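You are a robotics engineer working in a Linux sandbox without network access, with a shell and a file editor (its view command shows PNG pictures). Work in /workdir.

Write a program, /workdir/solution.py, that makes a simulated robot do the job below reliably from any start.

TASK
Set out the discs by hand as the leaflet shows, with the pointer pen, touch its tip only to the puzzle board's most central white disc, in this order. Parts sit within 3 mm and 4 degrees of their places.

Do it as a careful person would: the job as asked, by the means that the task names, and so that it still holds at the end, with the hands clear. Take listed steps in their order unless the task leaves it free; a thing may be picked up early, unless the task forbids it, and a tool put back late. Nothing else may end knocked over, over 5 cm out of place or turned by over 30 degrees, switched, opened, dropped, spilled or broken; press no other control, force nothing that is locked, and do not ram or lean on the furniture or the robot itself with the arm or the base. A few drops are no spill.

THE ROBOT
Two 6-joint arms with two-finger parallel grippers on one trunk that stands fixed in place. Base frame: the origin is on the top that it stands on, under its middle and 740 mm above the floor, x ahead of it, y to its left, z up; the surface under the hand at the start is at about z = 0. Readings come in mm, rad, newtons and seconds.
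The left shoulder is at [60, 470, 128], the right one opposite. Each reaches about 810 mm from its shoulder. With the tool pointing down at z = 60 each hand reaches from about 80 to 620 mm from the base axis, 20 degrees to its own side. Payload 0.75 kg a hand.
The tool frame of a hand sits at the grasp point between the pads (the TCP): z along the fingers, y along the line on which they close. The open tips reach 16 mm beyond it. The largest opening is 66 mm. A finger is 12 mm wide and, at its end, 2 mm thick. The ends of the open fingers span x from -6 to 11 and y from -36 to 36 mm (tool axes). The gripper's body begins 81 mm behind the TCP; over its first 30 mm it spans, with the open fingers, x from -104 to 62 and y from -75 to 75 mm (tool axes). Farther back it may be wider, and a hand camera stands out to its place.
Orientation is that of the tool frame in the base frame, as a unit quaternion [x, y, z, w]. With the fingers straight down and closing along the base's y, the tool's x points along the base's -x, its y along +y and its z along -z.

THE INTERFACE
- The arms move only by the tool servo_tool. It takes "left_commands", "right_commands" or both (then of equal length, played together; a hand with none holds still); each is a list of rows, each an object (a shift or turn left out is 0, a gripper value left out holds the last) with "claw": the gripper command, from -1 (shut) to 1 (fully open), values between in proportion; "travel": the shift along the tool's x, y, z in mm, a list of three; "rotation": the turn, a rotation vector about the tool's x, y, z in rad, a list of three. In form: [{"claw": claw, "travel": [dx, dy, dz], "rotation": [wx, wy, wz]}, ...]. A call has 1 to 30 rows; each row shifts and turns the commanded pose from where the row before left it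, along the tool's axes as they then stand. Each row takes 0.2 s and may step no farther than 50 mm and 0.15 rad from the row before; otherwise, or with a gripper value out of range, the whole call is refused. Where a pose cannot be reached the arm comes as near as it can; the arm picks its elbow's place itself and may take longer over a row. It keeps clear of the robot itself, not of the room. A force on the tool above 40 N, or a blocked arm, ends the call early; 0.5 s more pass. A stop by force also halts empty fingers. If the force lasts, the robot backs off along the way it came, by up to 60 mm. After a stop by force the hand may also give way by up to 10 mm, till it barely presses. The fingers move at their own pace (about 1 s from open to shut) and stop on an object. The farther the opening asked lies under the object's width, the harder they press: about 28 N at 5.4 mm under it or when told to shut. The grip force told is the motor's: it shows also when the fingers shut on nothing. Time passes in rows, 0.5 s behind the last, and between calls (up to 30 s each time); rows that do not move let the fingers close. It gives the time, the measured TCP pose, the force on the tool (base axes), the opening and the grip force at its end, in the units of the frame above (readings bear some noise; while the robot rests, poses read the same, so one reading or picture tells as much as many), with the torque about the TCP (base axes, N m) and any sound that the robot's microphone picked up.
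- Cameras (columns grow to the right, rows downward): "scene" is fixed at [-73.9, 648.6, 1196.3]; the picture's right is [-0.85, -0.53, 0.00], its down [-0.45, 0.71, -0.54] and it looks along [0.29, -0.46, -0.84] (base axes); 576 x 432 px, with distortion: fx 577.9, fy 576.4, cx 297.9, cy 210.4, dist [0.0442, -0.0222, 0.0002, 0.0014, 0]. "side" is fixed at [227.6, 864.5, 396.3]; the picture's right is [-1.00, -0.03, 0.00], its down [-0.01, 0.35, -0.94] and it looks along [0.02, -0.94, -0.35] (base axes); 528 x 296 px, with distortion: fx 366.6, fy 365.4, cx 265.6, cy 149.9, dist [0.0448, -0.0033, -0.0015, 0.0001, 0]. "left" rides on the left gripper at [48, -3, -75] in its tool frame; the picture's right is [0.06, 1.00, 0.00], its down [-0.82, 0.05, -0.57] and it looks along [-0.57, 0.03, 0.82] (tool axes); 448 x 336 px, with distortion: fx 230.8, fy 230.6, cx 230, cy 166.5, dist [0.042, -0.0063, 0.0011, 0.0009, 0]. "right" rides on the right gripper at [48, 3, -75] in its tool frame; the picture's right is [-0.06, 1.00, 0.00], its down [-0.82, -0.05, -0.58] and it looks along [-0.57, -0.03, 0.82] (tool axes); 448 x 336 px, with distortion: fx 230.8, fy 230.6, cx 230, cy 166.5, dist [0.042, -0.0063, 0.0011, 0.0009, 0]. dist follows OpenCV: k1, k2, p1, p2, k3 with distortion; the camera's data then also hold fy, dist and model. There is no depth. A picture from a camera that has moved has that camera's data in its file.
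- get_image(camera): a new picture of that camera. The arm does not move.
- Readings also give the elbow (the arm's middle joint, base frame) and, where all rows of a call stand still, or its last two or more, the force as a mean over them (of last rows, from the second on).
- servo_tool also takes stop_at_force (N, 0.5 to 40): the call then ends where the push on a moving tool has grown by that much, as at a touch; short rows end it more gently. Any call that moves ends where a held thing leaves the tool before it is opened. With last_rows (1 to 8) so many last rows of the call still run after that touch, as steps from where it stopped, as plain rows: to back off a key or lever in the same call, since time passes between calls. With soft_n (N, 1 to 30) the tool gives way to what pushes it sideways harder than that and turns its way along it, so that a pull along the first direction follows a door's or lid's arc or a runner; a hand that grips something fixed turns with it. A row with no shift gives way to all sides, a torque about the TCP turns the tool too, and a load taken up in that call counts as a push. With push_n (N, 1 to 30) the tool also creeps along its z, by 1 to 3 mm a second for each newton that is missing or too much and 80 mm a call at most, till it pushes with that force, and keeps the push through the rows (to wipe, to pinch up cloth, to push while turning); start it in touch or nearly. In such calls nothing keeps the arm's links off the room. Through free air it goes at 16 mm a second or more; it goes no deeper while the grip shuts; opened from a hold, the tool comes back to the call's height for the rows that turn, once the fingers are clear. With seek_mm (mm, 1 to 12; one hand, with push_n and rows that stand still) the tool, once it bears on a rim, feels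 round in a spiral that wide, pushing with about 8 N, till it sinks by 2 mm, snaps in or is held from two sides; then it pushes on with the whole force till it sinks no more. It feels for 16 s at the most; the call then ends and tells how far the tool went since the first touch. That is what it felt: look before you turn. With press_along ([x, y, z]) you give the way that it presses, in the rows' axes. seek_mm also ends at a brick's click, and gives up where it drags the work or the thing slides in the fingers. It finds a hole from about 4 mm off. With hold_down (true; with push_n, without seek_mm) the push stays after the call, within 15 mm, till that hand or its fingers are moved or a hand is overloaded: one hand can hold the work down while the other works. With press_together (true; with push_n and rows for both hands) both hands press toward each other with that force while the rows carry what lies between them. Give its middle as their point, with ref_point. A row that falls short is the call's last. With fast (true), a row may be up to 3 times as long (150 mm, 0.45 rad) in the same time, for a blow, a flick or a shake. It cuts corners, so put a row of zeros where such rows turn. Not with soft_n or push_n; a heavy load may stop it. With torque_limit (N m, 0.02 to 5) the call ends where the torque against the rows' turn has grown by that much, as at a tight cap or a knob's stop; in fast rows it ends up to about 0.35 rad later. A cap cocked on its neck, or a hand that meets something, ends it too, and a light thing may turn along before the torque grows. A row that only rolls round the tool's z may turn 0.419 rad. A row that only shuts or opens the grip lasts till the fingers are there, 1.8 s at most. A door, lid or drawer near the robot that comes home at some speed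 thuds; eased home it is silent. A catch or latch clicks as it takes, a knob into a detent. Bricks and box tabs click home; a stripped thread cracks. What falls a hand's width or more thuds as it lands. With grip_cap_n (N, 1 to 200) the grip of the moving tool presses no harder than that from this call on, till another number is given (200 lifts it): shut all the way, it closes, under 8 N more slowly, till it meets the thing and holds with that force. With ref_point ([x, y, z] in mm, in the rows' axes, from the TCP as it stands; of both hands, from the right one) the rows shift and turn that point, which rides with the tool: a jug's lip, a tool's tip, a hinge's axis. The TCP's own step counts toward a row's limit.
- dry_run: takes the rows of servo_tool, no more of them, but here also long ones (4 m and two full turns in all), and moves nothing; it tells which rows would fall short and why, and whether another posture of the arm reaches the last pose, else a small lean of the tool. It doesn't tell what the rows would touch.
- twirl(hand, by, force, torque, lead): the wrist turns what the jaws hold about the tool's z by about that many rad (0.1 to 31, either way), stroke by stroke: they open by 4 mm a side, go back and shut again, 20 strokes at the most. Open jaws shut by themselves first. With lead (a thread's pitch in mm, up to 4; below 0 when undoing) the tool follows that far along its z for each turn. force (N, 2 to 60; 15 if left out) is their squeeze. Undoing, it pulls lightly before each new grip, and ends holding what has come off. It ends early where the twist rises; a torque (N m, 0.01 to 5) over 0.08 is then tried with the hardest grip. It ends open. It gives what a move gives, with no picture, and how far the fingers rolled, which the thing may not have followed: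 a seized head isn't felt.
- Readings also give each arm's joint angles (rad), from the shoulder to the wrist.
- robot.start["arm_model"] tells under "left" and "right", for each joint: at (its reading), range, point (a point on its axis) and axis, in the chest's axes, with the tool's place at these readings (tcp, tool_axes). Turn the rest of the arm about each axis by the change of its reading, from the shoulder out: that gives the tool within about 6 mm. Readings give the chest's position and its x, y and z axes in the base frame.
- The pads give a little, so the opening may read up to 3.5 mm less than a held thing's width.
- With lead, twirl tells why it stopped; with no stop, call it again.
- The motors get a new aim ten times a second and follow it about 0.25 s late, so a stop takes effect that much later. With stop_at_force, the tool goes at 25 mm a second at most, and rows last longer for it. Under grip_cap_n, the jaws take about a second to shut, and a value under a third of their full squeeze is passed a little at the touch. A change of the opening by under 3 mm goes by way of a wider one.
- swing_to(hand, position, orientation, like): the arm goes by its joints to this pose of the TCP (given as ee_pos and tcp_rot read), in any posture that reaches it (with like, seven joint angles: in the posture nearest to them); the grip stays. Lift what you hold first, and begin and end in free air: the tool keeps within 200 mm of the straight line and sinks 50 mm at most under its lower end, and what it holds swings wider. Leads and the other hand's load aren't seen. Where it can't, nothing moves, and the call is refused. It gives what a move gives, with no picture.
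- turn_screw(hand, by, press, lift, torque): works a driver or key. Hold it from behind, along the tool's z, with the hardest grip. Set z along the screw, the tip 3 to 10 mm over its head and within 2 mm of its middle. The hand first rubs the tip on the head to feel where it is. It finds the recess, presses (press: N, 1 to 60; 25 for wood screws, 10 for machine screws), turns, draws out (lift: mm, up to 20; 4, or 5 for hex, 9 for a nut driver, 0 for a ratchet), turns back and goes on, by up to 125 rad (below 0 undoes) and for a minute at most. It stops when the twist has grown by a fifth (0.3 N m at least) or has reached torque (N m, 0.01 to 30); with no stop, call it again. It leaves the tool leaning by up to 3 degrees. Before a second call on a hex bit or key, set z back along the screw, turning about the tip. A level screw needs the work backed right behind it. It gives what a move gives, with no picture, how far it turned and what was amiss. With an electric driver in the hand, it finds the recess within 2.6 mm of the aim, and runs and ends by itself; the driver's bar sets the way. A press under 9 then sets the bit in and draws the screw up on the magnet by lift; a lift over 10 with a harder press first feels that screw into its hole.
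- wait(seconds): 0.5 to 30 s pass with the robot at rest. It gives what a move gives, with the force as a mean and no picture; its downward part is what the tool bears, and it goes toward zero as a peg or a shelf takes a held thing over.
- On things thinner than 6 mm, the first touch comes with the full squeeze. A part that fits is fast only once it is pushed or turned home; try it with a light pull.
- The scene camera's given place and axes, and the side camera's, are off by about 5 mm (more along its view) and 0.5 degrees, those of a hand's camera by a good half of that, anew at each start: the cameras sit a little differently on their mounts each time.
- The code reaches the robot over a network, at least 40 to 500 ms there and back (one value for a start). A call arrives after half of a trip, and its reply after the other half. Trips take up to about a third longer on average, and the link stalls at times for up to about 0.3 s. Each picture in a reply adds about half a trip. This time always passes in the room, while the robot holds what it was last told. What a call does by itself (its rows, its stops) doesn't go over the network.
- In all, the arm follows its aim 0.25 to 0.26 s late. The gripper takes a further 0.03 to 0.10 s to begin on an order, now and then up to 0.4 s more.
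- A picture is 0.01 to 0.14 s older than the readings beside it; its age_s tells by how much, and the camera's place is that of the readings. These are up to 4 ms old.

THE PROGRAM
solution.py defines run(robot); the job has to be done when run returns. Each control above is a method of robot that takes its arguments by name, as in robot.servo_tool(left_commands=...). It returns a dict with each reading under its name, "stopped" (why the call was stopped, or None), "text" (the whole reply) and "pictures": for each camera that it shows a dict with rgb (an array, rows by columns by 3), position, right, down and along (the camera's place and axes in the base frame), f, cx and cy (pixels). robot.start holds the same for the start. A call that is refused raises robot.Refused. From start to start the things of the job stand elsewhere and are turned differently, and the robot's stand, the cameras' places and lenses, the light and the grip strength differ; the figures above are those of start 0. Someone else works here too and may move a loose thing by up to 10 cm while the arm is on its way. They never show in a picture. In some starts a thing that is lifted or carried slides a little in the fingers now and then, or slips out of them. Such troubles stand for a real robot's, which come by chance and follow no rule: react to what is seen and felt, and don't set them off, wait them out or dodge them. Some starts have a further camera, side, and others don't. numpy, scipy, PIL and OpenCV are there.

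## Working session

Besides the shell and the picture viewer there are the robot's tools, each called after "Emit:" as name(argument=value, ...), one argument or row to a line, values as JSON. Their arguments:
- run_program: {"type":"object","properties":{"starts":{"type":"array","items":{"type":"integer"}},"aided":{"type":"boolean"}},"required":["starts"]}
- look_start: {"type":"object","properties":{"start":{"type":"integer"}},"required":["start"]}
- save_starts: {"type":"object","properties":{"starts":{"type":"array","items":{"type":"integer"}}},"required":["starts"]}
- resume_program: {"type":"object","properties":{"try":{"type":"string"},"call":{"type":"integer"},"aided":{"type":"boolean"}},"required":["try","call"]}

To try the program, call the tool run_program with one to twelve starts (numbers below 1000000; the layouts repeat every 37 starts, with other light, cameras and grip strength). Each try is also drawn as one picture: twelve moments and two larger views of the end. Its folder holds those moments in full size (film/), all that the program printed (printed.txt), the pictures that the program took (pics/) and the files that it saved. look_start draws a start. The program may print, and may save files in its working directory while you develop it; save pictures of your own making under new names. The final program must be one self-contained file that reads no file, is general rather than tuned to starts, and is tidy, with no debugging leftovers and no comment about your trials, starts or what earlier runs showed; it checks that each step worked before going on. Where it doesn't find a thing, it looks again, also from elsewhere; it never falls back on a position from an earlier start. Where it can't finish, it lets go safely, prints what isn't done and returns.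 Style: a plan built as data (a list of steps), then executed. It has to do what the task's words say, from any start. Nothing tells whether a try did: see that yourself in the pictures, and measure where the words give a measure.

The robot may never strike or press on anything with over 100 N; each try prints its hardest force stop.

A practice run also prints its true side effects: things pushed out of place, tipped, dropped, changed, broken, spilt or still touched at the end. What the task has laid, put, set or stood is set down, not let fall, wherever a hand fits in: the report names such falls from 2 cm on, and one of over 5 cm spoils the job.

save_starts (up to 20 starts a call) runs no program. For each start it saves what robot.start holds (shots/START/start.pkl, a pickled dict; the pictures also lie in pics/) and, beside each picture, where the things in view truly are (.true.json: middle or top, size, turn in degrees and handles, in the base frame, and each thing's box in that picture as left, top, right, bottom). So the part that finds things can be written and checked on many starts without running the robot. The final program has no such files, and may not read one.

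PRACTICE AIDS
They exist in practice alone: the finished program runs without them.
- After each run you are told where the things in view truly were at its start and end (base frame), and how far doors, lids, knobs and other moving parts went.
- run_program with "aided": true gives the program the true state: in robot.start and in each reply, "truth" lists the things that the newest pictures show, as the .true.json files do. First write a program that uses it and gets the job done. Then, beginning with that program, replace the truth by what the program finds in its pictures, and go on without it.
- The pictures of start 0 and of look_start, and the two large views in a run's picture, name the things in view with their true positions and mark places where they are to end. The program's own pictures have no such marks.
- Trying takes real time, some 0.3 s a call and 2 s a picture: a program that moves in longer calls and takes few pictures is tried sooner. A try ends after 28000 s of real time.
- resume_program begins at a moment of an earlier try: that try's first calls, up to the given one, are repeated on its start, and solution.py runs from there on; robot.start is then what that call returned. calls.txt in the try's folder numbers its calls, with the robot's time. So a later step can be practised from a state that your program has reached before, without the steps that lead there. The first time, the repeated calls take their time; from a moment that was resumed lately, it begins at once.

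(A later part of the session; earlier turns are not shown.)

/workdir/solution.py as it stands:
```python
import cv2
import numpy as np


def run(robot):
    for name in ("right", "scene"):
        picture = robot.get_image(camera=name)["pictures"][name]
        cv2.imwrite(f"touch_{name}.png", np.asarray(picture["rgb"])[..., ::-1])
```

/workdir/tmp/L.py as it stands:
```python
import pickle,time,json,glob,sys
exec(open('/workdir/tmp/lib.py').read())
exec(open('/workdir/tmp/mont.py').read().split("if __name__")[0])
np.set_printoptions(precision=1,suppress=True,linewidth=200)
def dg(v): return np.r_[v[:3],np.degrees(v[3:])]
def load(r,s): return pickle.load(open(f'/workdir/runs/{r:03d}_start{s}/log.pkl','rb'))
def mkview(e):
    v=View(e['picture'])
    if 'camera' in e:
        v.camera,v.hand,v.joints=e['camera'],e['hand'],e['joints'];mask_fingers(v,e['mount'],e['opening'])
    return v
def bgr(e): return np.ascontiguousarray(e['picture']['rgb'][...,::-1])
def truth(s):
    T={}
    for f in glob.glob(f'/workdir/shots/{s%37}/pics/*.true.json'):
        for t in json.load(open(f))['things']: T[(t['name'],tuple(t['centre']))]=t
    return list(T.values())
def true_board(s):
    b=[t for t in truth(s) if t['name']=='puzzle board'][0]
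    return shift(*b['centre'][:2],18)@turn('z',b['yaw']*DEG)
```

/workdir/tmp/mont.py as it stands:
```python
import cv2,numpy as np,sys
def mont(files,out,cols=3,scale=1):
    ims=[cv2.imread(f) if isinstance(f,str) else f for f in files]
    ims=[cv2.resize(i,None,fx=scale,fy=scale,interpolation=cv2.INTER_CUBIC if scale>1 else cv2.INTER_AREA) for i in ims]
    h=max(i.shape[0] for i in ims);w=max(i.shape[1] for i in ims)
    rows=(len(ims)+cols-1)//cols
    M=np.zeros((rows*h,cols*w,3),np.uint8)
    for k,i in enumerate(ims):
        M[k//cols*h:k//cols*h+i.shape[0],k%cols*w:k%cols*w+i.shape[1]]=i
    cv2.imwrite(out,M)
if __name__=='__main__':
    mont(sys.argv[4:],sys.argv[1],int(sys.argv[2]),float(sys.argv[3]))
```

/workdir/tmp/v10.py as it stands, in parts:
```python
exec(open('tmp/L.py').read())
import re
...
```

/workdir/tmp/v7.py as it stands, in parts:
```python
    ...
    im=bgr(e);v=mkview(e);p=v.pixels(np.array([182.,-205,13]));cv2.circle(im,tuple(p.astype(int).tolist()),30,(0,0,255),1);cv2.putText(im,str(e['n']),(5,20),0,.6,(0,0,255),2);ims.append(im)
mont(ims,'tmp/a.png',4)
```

Emit:
resume_program(
  try="025_start3013",
  call=390,
)

```text
start 3013: the program ran to its end; ended at 509 s after 2 calls; force stops 0; side effects: none; picture: runs/028_start3013/film.png
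truly, at the start (base frame, mm): puzzle board middle [304.0, 94.0, 9.0], turned -96.0 degrees; puzzle disc middle [158.0, -163.0, 7.0], turned -74.0 degrees; puzzle disc middle [135.0, 339.0, 7.0], turned -138.0 degrees; puzzle disc middle [315.0, 458.0, 7.0], turned -85.0 degrees; puzzle disc middle [238.0, -286.0, 7.0], turned -91.0 degrees; puzzle disc middle [452.0, 386.0, 7.0], turned 119.0 degrees; puzzle disc middle [247.0, -142.0, 7.0], turned -83.0 degrees; puzzle disc middle [288.0, 400.0, 7.0], turned 3.0 degrees; pointer pen middle [459.0, -293.0, 76.0], turned -56.0 degrees; leaflet middle [631.0, 150.0, 133.0], turned -92.0 degrees; pen block middle [457.0, -288.0, 29.0], turned -56.0 degrees
truly, at the end (base frame, mm): puzzle board middle [304.0, 94.0, 9.0], turned -96.0 degrees; puzzle disc middle [334.0, 118.0, 18.0], turned 82.0 degrees; puzzle disc middle [275.0, 69.0, 19.0], turned -142.0 degrees; puzzle disc middle [394.0, 165.0, 19.0], turned -139.0 degrees; puzzle disc middle [328.0, 64.0, 19.0], turned -73.0 degrees; puzzle disc middle [387.0, 112.0, 19.0], turned 86.0 degrees; puzzle disc middle [268.0, 15.0, 19.0], turned -76.0 degrees; puzzle disc middle [280.0, 124.0, 19.0], turned -38.0 degrees; pointer pen middle [323.0, 90.0, 90.0], turned -25.0 degrees; leaflet middle [631.0, 150.0, 133.0], turned -92.0 degrees; pen block middle [456.0, -288.0, 29.0], turned -56.0 degrees
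```

Emit:
resume_program(
  try="025_start3014",
  call=394,
)

```text
start 3014: the program ran to its end; ended at 511 s after 2 calls; force stops 0; side effects: none; picture: runs/029_start3014/film.png
truly, at the start (base frame, mm): puzzle board middle [311.0, 25.0, 9.0], turned -88.0 degrees; puzzle disc middle [83.0, -209.0, 7.0], turned -60.0 degrees; puzzle disc middle [145.0, 271.0, 7.0], turned 2.0 degrees; puzzle disc middle [299.0, 374.0, 7.0], turned -57.0 degrees; puzzle disc middle [90.0, -287.0, 7.0], turned -40.0 degrees; puzzle disc middle [397.0, 289.0, 7.0], turned -1.0 degrees; puzzle disc middle [188.0, -239.0, 7.0], turned 11.0 degrees; puzzle disc middle [198.0, 354.0, 7.0], turned -105.0 degrees; pointer pen middle [365.0, -230.0, 76.0], turned -76.0 degrees; pen block middle [365.0, -225.0, 29.0], turned -76.0 degrees; leaflet middle [621.0, 31.0, 133.0], turned -91.0 degrees
truly, at the end (base frame, mm): puzzle board middle [311.0, 25.0, 9.0], turned -88.0 degrees; puzzle disc middle [338.0, 53.0, 18.0], turned -85.0 degrees; puzzle disc middle [283.0, 52.0, 19.0], turned 20.0 degrees; puzzle disc middle [388.0, 109.0, 19.0], turned -82.0 degrees; puzzle disc middle [284.0, -3.0, 19.0], turned -73.0 degrees; puzzle disc middle [392.0, 54.0, 19.0], turned -9.0 degrees; puzzle disc middle [286.0, -57.0, 19.0], turned 11.0 degrees; puzzle disc middle [338.0, 0.0, 19.0], turned -124.0 degrees; pointer pen middle [330.0, 33.0, 93.0], turned -27.0 degrees; pen block middle [365.0, -225.0, 29.0], turned -76.0 degrees; leaflet middle [621.0, 31.0, 133.0], turned -91.0 degrees
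```

Emit:
resume_program(
  try="025_start3015",
  call=377,
)

```text
start 3015: the program ran to its end; ended at 639 s after 2 calls; force stops 0; side effects: none; picture: runs/030_start3015/film.png
truly, at the start (base frame, mm): puzzle board middle [343.0, 86.0, 9.0], turned -89.0 degrees; puzzle disc middle [170.0, -161.0, 7.0], turned -78.0 degrees; puzzle disc middle [304.0, 340.0, 7.0], turned 1.0 degrees; puzzle disc middle [345.0, 464.0, 7.0], turned -128.0 degrees; puzzle disc middle [91.0, -272.0, 7.0], turned -21.0 degrees; puzzle disc middle [442.0, 347.0, 7.0], turned 44.0 degrees; puzzle disc middle [312.0, -167.0, 7.0], turned 178.0 degrees; puzzle disc middle [36.0, 336.0, 7.0], turned 164.0 degrees; pointer pen middle [227.0, -247.0, 76.0], turned -87.0 degrees; pen block middle [229.0, -242.0, 29.0], turned -87.0 degrees; leaflet middle [662.0, 94.0, 133.0], turned -87.0 degrees
truly, at the end (base frame, mm): puzzle board middle [343.0, 86.0, 9.0], turned -89.0 degrees; puzzle disc middle [370.0, 114.0, 18.0], turned 78.0 degrees; puzzle disc middle [370.0, 59.0, 19.0], turned -25.0 degrees; puzzle disc middle [423.0, 167.0, 19.0], turned -166.0 degrees; puzzle disc middle [317.0, 58.0, 19.0], turned -55.0 degrees; puzzle disc middle [424.0, 113.0, 19.0], turned 18.0 degrees; puzzle disc middle [317.0, 3.0, 19.0], turned -171.0 degrees; puzzle disc middle [316.0, 113.0, 19.0], turned -136.0 degrees; pointer pen middle [355.0, 86.0, 89.0], turned -118.0 degrees; leaflet middle [662.0, 94.0, 133.0], turned -87.0 degrees; pen block middle [228.0, -243.0, 29.0], turned -87.0 degrees
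```

Emit:
resume_program(
  try="025_start3016",
  call=385,
)

```text
start 3016: the program ran to its end; ended at 527 s after 2 calls; force stops 0; side effects: none; picture: runs/031_start3016/film.png
truly, at the start (base frame, mm): puzzle board middle [355.0, 91.0, 9.0], turned -90.0 degrees; puzzle disc middle [148.0, -141.0, 7.0], turned -119.0 degrees; puzzle disc middle [30.0, 250.0, 7.0], turned 165.0 degrees; puzzle disc middle [341.0, 393.0, 7.0], turned -120.0 degrees; puzzle disc middle [330.0, -319.0, 7.0], turned 47.0 degrees; puzzle disc middle [388.0, 320.0, 7.0], turned -83.0 degrees; puzzle disc middle [265.0, -175.0, 7.0], turned 44.0 degrees; puzzle disc middle [268.0, 458.0, 7.0], turned 66.0 degrees; pointer pen middle [425.0, -305.0, 76.0], turned -101.0 degrees; pen block middle [427.0, -300.0, 29.0], turned -101.0 degrees; leaflet middle [655.0, 48.0, 133.0], turned -89.0 degrees
truly, at the end (base frame, mm): puzzle board middle [355.0, 91.0, 9.0], turned -90.0 degrees; puzzle disc middle [383.0, 119.0, 18.0], turned -85.0 degrees; puzzle disc middle [329.0, 65.0, 19.0], turned -139.0 degrees; puzzle disc middle [435.0, 172.0, 19.0], turned -143.0 degrees; puzzle disc middle [382.0, 64.0, 19.0], turned -165.0 degrees; puzzle disc middle [437.0, 117.0, 19.0], turned -87.0 degrees; puzzle disc middle [327.0, 10.0, 19.0], turned 49.0 degrees; puzzle disc middle [329.0, 118.0, 19.0], turned 30.0 degrees; pointer pen middle [365.0, 87.0, 88.0], turned -28.0 degrees; leaflet middle [655.0, 48.0, 133.0], turned -89.0 degrees; pen block middle [427.0, -300.0, 29.0], turned -101.0 degrees
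```

Emit:
resume_program(
  try="025_start3017",
  call=387,
)

```text
start 3017: the program ran to its end; ended at 524 s after 2 calls; force stops 0; side effects: none; picture: runs/032_start3017/film.png
truly, at the start (base frame, mm): puzzle board middle [298.0, 84.0, 9.0], turned -90.0 degrees; puzzle disc middle [154.0, -162.0, 7.0], turned -80.0 degrees; puzzle disc middle [184.0, 356.0, 7.0], turned 61.0 degrees; puzzle disc middle [365.0, 393.0, 7.0], turned -86.0 degrees; puzzle disc middle [46.0, -291.0, 7.0], turned -171.0 degrees; puzzle disc middle [424.0, 321.0, 7.0], turned -171.0 degrees; puzzle disc middle [268.0, -213.0, 7.0], turned -81.0 degrees; puzzle disc middle [45.0, 293.0, 7.0], turned 124.0 degrees; pointer pen middle [352.0, -253.0, 76.0], turned -96.0 degrees; pen block middle [354.0, -248.0, 29.0], turned -96.0 degrees; leaflet middle [655.0, 48.0, 133.0], turned -86.0 degrees
truly, at the end (base frame, mm): puzzle board middle [298.0, 84.0, 9.0], turned -90.0 degrees; puzzle disc middle [326.0, 112.0, 18.0], turned 76.0 degrees; puzzle disc middle [326.0, 58.0, 19.0], turned 46.0 degrees; puzzle disc middle [380.0, 165.0, 19.0], turned -116.0 degrees; puzzle disc middle [271.0, 56.0, 19.0], turned 151.0 degrees; puzzle disc middle [380.0, 110.0, 19.0], turned 163.0 degrees; puzzle disc middle [271.0, 2.0, 19.0], turned -142.0 degrees; puzzle disc middle [272.0, 111.0, 19.0], turned 175.0 degrees; pointer pen middle [317.0, 87.0, 90.0], turned -24.0 degrees; pen block middle [353.0, -248.0, 29.0], turned -96.0 degrees; leaflet middle [655.0, 48.0, 133.0], turned -86.0 degrees
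```

Emit:
resume_program(
  try="025_start3018",
  call=403,
)

```text
start 3018: the program ran to its end; ended at 569 s after 2 calls; force stops 0; side effects: none; picture: runs/033_start3018/film.png
truly, at the start (base frame, mm): puzzle board middle [355.0, 107.0, 9.0], turned -91.0 degrees; puzzle disc middle [136.0, -135.0, 7.0], turned -101.0 degrees; puzzle disc middle [61.0, 216.0, 7.0], turned -90.0 degrees; puzzle disc middle [370.0, 400.0, 7.0], turned -65.0 degrees; puzzle disc middle [173.0, -369.0, 7.0], turned -20.0 degrees; puzzle disc middle [296.0, 342.0, 7.0], turned -89.0 degrees; puzzle disc middle [206.0, -166.0, 7.0], turned -150.0 degrees; puzzle disc middle [196.0, 402.0, 7.0], turned 29.0 degrees; pointer pen middle [464.0, -234.0, 76.0], turned -63.0 degrees; pen block middle [463.0, -229.0, 29.0], turned -63.0 degrees; leaflet middle [667.0, 33.0, 133.0], turned -91.0 degrees
truly, at the end (base frame, mm): puzzle board middle [355.0, 107.0, 9.0], turned -91.0 degrees; puzzle disc middle [383.0, 135.0, 18.0], turned -65.0 degrees; puzzle disc middle [328.0, 80.0, 19.0], turned -46.0 degrees; puzzle disc middle [437.0, 187.0, 19.0], turned -87.0 degrees; puzzle disc middle [381.0, 80.0, 19.0], turned -167.0 degrees; puzzle disc middle [437.0, 132.0, 19.0], turned -102.0 degrees; puzzle disc middle [326.0, 26.0, 19.0], turned -154.0 degrees; puzzle disc middle [327.0, 135.0, 19.0], turned 17.0 degrees; pointer pen middle [364.0, 99.0, 86.0], turned -28.0 degrees; leaflet middle [667.0, 33.0, 133.0], turned -91.0 degrees; pen block middle [463.0, -229.0, 29.0], turned -63.0 degrees
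```

Emit:
resume_program(
  try="025_start3019",
  call=391,
)

```text
start 3019: the program ran to its end; ended at 562 s after 2 calls; force stops 0; side effects: none; picture: runs/034_start3019/film.png
truly, at the start (base frame, mm): puzzle board middle [354.0, 30.0, 9.0], turned -89.0 degrees; puzzle disc middle [82.0, -93.0, 7.0], turned -58.0 degrees; puzzle disc middle [275.0, 299.0, 7.0], turned 168.0 degrees; puzzle disc middle [184.0, 331.0, 7.0], turned -110.0 degrees; puzzle disc middle [35.0, -307.0, 7.0], turned -100.0 degrees; puzzle disc middle [441.0, 330.0, 7.0], turned 106.0 degrees; puzzle disc middle [298.0, -217.0, 7.0], turned -133.0 degrees; puzzle disc middle [46.0, 271.0, 7.0], turned -97.0 degrees; pointer pen middle [444.0, -323.0, 76.0], turned -88.0 degrees; pen block middle [446.0, -317.0, 29.0], turned -88.0 degrees; leaflet middle [669.0, 11.0, 133.0], turned -89.0 degrees
truly, at the end (base frame, mm): puzzle board middle [354.0, 30.0, 9.0], turned -89.0 degrees; puzzle disc middle [381.0, 58.0, 18.0], turned -23.0 degrees; puzzle disc middle [381.0, 4.0, 19.0], turned 151.0 degrees; puzzle disc middle [433.0, 112.0, 19.0], turned -108.0 degrees; puzzle disc middle [327.0, 3.0, 19.0], turned -153.0 degrees; puzzle disc middle [434.0, 59.0, 19.0], turned 78.0 degrees; puzzle disc middle [328.0, -52.0, 19.0], turned -123.0 degrees; puzzle disc middle [326.0, 56.0, 19.0], turned -50.0 degrees; pointer pen middle [369.0, 33.0, 92.0], turned -31.0 degrees; leaflet middle [669.0, 11.0, 133.0], turned -89.0 degrees; pen block middle [445.0, -317.0, 29.0], turned -88.0 degrees
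```

Emit:
resume_program(
  try="025_start3020",
  call=386,
)

```text
start 3020: the program ran to its end; ended at 512 s after 2 calls; force stops 0; side effects: none; picture: runs/035_start3020/film.png
truly, at the start (base frame, mm): puzzle board middle [359.0, 33.0, 9.0], turned -82.0 degrees; puzzle disc middle [275.0, -224.0, 7.0], turned -94.0 degrees; puzzle disc middle [234.0, 325.0, 7.0], turned 178.0 degrees; puzzle disc middle [406.0, 380.0, 7.0], turned -76.0 degrees; puzzle disc middle [453.0, -361.0, 7.0], turned -21.0 degrees; puzzle disc middle [397.0, 297.0, 7.0], turned -151.0 degrees; puzzle disc middle [340.0, -239.0, 7.0], turned -116.0 degrees; puzzle disc middle [387.0, 483.0, 7.0], turned 179.0 degrees; pointer pen middle [434.0, -285.0, 76.0], turned -62.0 degrees; pen block middle [433.0, -279.0, 29.0], turned -62.0 degrees; leaflet middle [698.0, 29.0, 133.0], turned -85.0 degrees
truly, at the end (base frame, mm): puzzle board middle [358.0, 34.0, 9.0], turned -82.0 degrees; puzzle disc middle [382.0, 65.0, 18.0], turned 90.0 degrees; puzzle disc middle [328.0, 58.0, 19.0], turned 175.0 degrees; puzzle disc middle [427.0, 125.0, 19.0], turned -105.0 degrees; puzzle disc middle [334.0, 2.0, 19.0], turned 70.0 degrees; puzzle disc middle [389.0, 11.0, 19.0], turned -179.0 degrees; puzzle disc middle [342.0, -51.0, 19.0], turned -84.0 degrees; puzzle disc middle [434.0, 71.0, 19.0], turned 141.0 degrees; pointer pen middle [367.0, 42.0, 91.0], turned -30.0 degrees; leaflet middle [698.0, 29.0, 133.0], turned -85.0 degrees; pen block middle [433.0, -280.0, 29.0], turned -62.0 degrees
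```

Emit:
resume_program(
  try="025_start3021",
  call=427,
)

```text
start 3021: the program ran to its end; ended at 665 s after 2 calls; force stops 0; side effects: none; picture: runs/036_start3021/film.png
truly, at the start (base frame, mm): puzzle board middle [335.0, 72.0, 9.0], turned -91.0 degrees; puzzle disc middle [158.0, -155.0, 7.0], turned -79.0 degrees; puzzle disc middle [13.0, 211.0, 7.0], turned -81.0 degrees; puzzle disc middle [340.0, 395.0, 7.0], turned -83.0 degrees; puzzle disc middle [177.0, -297.0, 7.0], turned -137.0 degrees; puzzle disc middle [256.0, 328.0, 7.0], turned 92.0 degrees; puzzle disc middle [284.0, -163.0, 7.0], turned -100.0 degrees; puzzle disc middle [105.0, 285.0, 7.0], turned 36.0 degrees; pointer pen middle [419.0, -254.0, 76.0], turned -91.0 degrees; pen block middle [420.0, -248.0, 29.0], turned -91.0 degrees; leaflet middle [651.0, 162.0, 133.0], turned -95.0 degrees
truly, at the end (base frame, mm): puzzle board middle [335.0, 72.0, 9.0], turned -91.0 degrees; puzzle disc middle [363.0, 99.0, 18.0], turned 106.0 degrees; puzzle disc middle [308.0, 44.0, 19.0], turned -25.0 degrees; puzzle disc middle [417.0, 151.0, 19.0], turned -110.0 degrees; puzzle disc middle [307.0, -10.0, 19.0], turned -99.0 degrees; puzzle disc middle [416.0, 96.0, 19.0], turned 83.0 degrees; puzzle disc middle [361.0, 44.0, 19.0], turned -94.0 degrees; puzzle disc middle [309.0, 100.0, 19.0], turned 73.0 degrees; pointer pen middle [354.0, 71.0, 90.0], turned 0.0 degrees; leaflet middle [651.0, 162.0, 133.0], turned -95.0 degrees; pen block middle [420.0, -248.0, 29.0], turned -91.0 degrees
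```

Emit:
resume_program(
  try="025_start3022",
  call=439,
)

```text
start 3022: the program ran to its end; ended at 580 s after 2 calls; force stops 0; side effects: none; picture: runs/037_start3022/film.png
truly, at the start (base frame, mm): puzzle board middle [361.0, -18.0, 9.0], turned -90.0 degrees; puzzle disc middle [249.0, -246.0, 7.0], turned -70.0 degrees; puzzle disc middle [228.0, 236.0, 7.0], turned -150.0 degrees; puzzle disc middle [443.0, 358.0, 7.0], turned -55.0 degrees; puzzle disc middle [450.0, -457.0, 7.0], turned -16.0 degrees; puzzle disc middle [354.0, 209.0, 7.0], turned 6.0 degrees; puzzle disc middle [428.0, -280.0, 7.0], turned -162.0 degrees; puzzle disc middle [288.0, 362.0, 7.0], turned -22.0 degrees; pointer pen middle [265.0, -361.0, 76.0], turned -53.0 degrees; pen block middle [263.0, -356.0, 29.0], turned -53.0 degrees
truly, at the end (base frame, mm): puzzle board middle [361.0, -18.0, 9.0], turned -90.0 degrees; puzzle disc middle [390.0, 9.0, 18.0], turned -64.0 degrees; puzzle disc middle [334.0, -44.0, 19.0], turned -158.0 degrees; puzzle disc middle [442.0, 63.0, 19.0], turned -85.0 degrees; puzzle disc middle [334.0, -99.0, 19.0], turned 34.0 degrees; puzzle disc middle [443.0, 10.0, 19.0], turned -6.0 degrees; puzzle disc middle [387.0, -46.0, 19.0], turned -137.0 degrees; puzzle disc middle [334.0, 9.0, 19.0], turned -41.0 degrees; pointer pen middle [379.0, -7.0, 93.0], turned -35.0 degrees; leaflet middle [691.0, -24.0, 133.0], turned -94.0 degrees; pen block middle [262.0, -356.0, 29.0], turned -53.0 degrees
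```

```bash
cd /workdir && cp tmp/final_solution.py solution.py && cmp solution.py runs/025_start3022/solution.py && echo "restored: identical to the tried file" && md5sum solution.py && cat > tmp/v11.py <<'E'
exec(open('tmp/L.py').read())
ims=[]
for f in sorted(glob.glob('runs/0[23]*_start30*/touch_right.png')):
    im=cv2.resize(cv2.imread(f)[0:130,150:310],None,fx=1.5,fy=1.5,interpolation=cv2.INTER_CUBIC);cv2.putText(im,f[14:18],(3,190),0,.6,(0,0,255),2);ims.append(im)
print(len(ims));mont(ims,'tmp/a.png',6)
E
python3 tmp/v11.py
```

```text
restored: identical to the tried file
946c2a628d211c68e1226e21c5caa35f  solution.py
12
```

View /workdir/tmp/a.png

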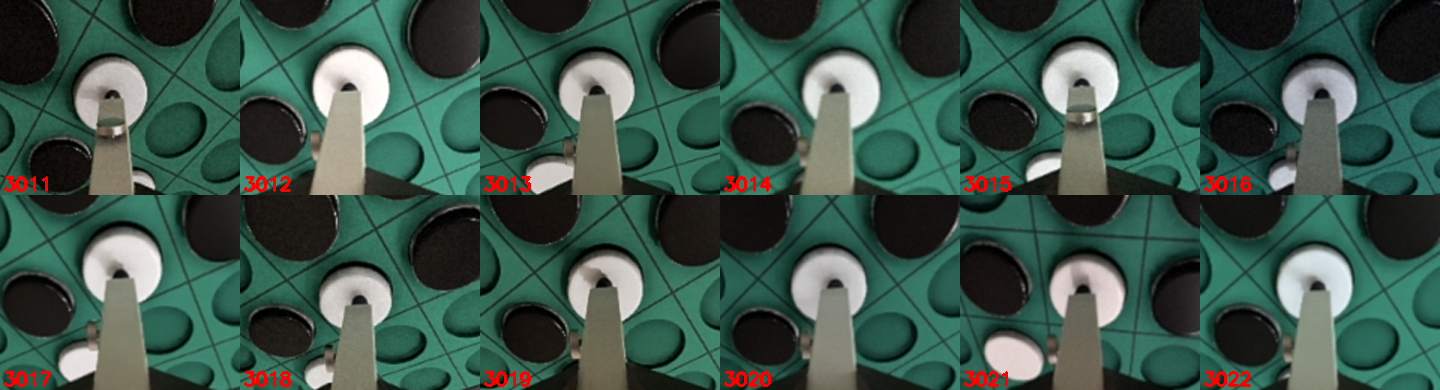

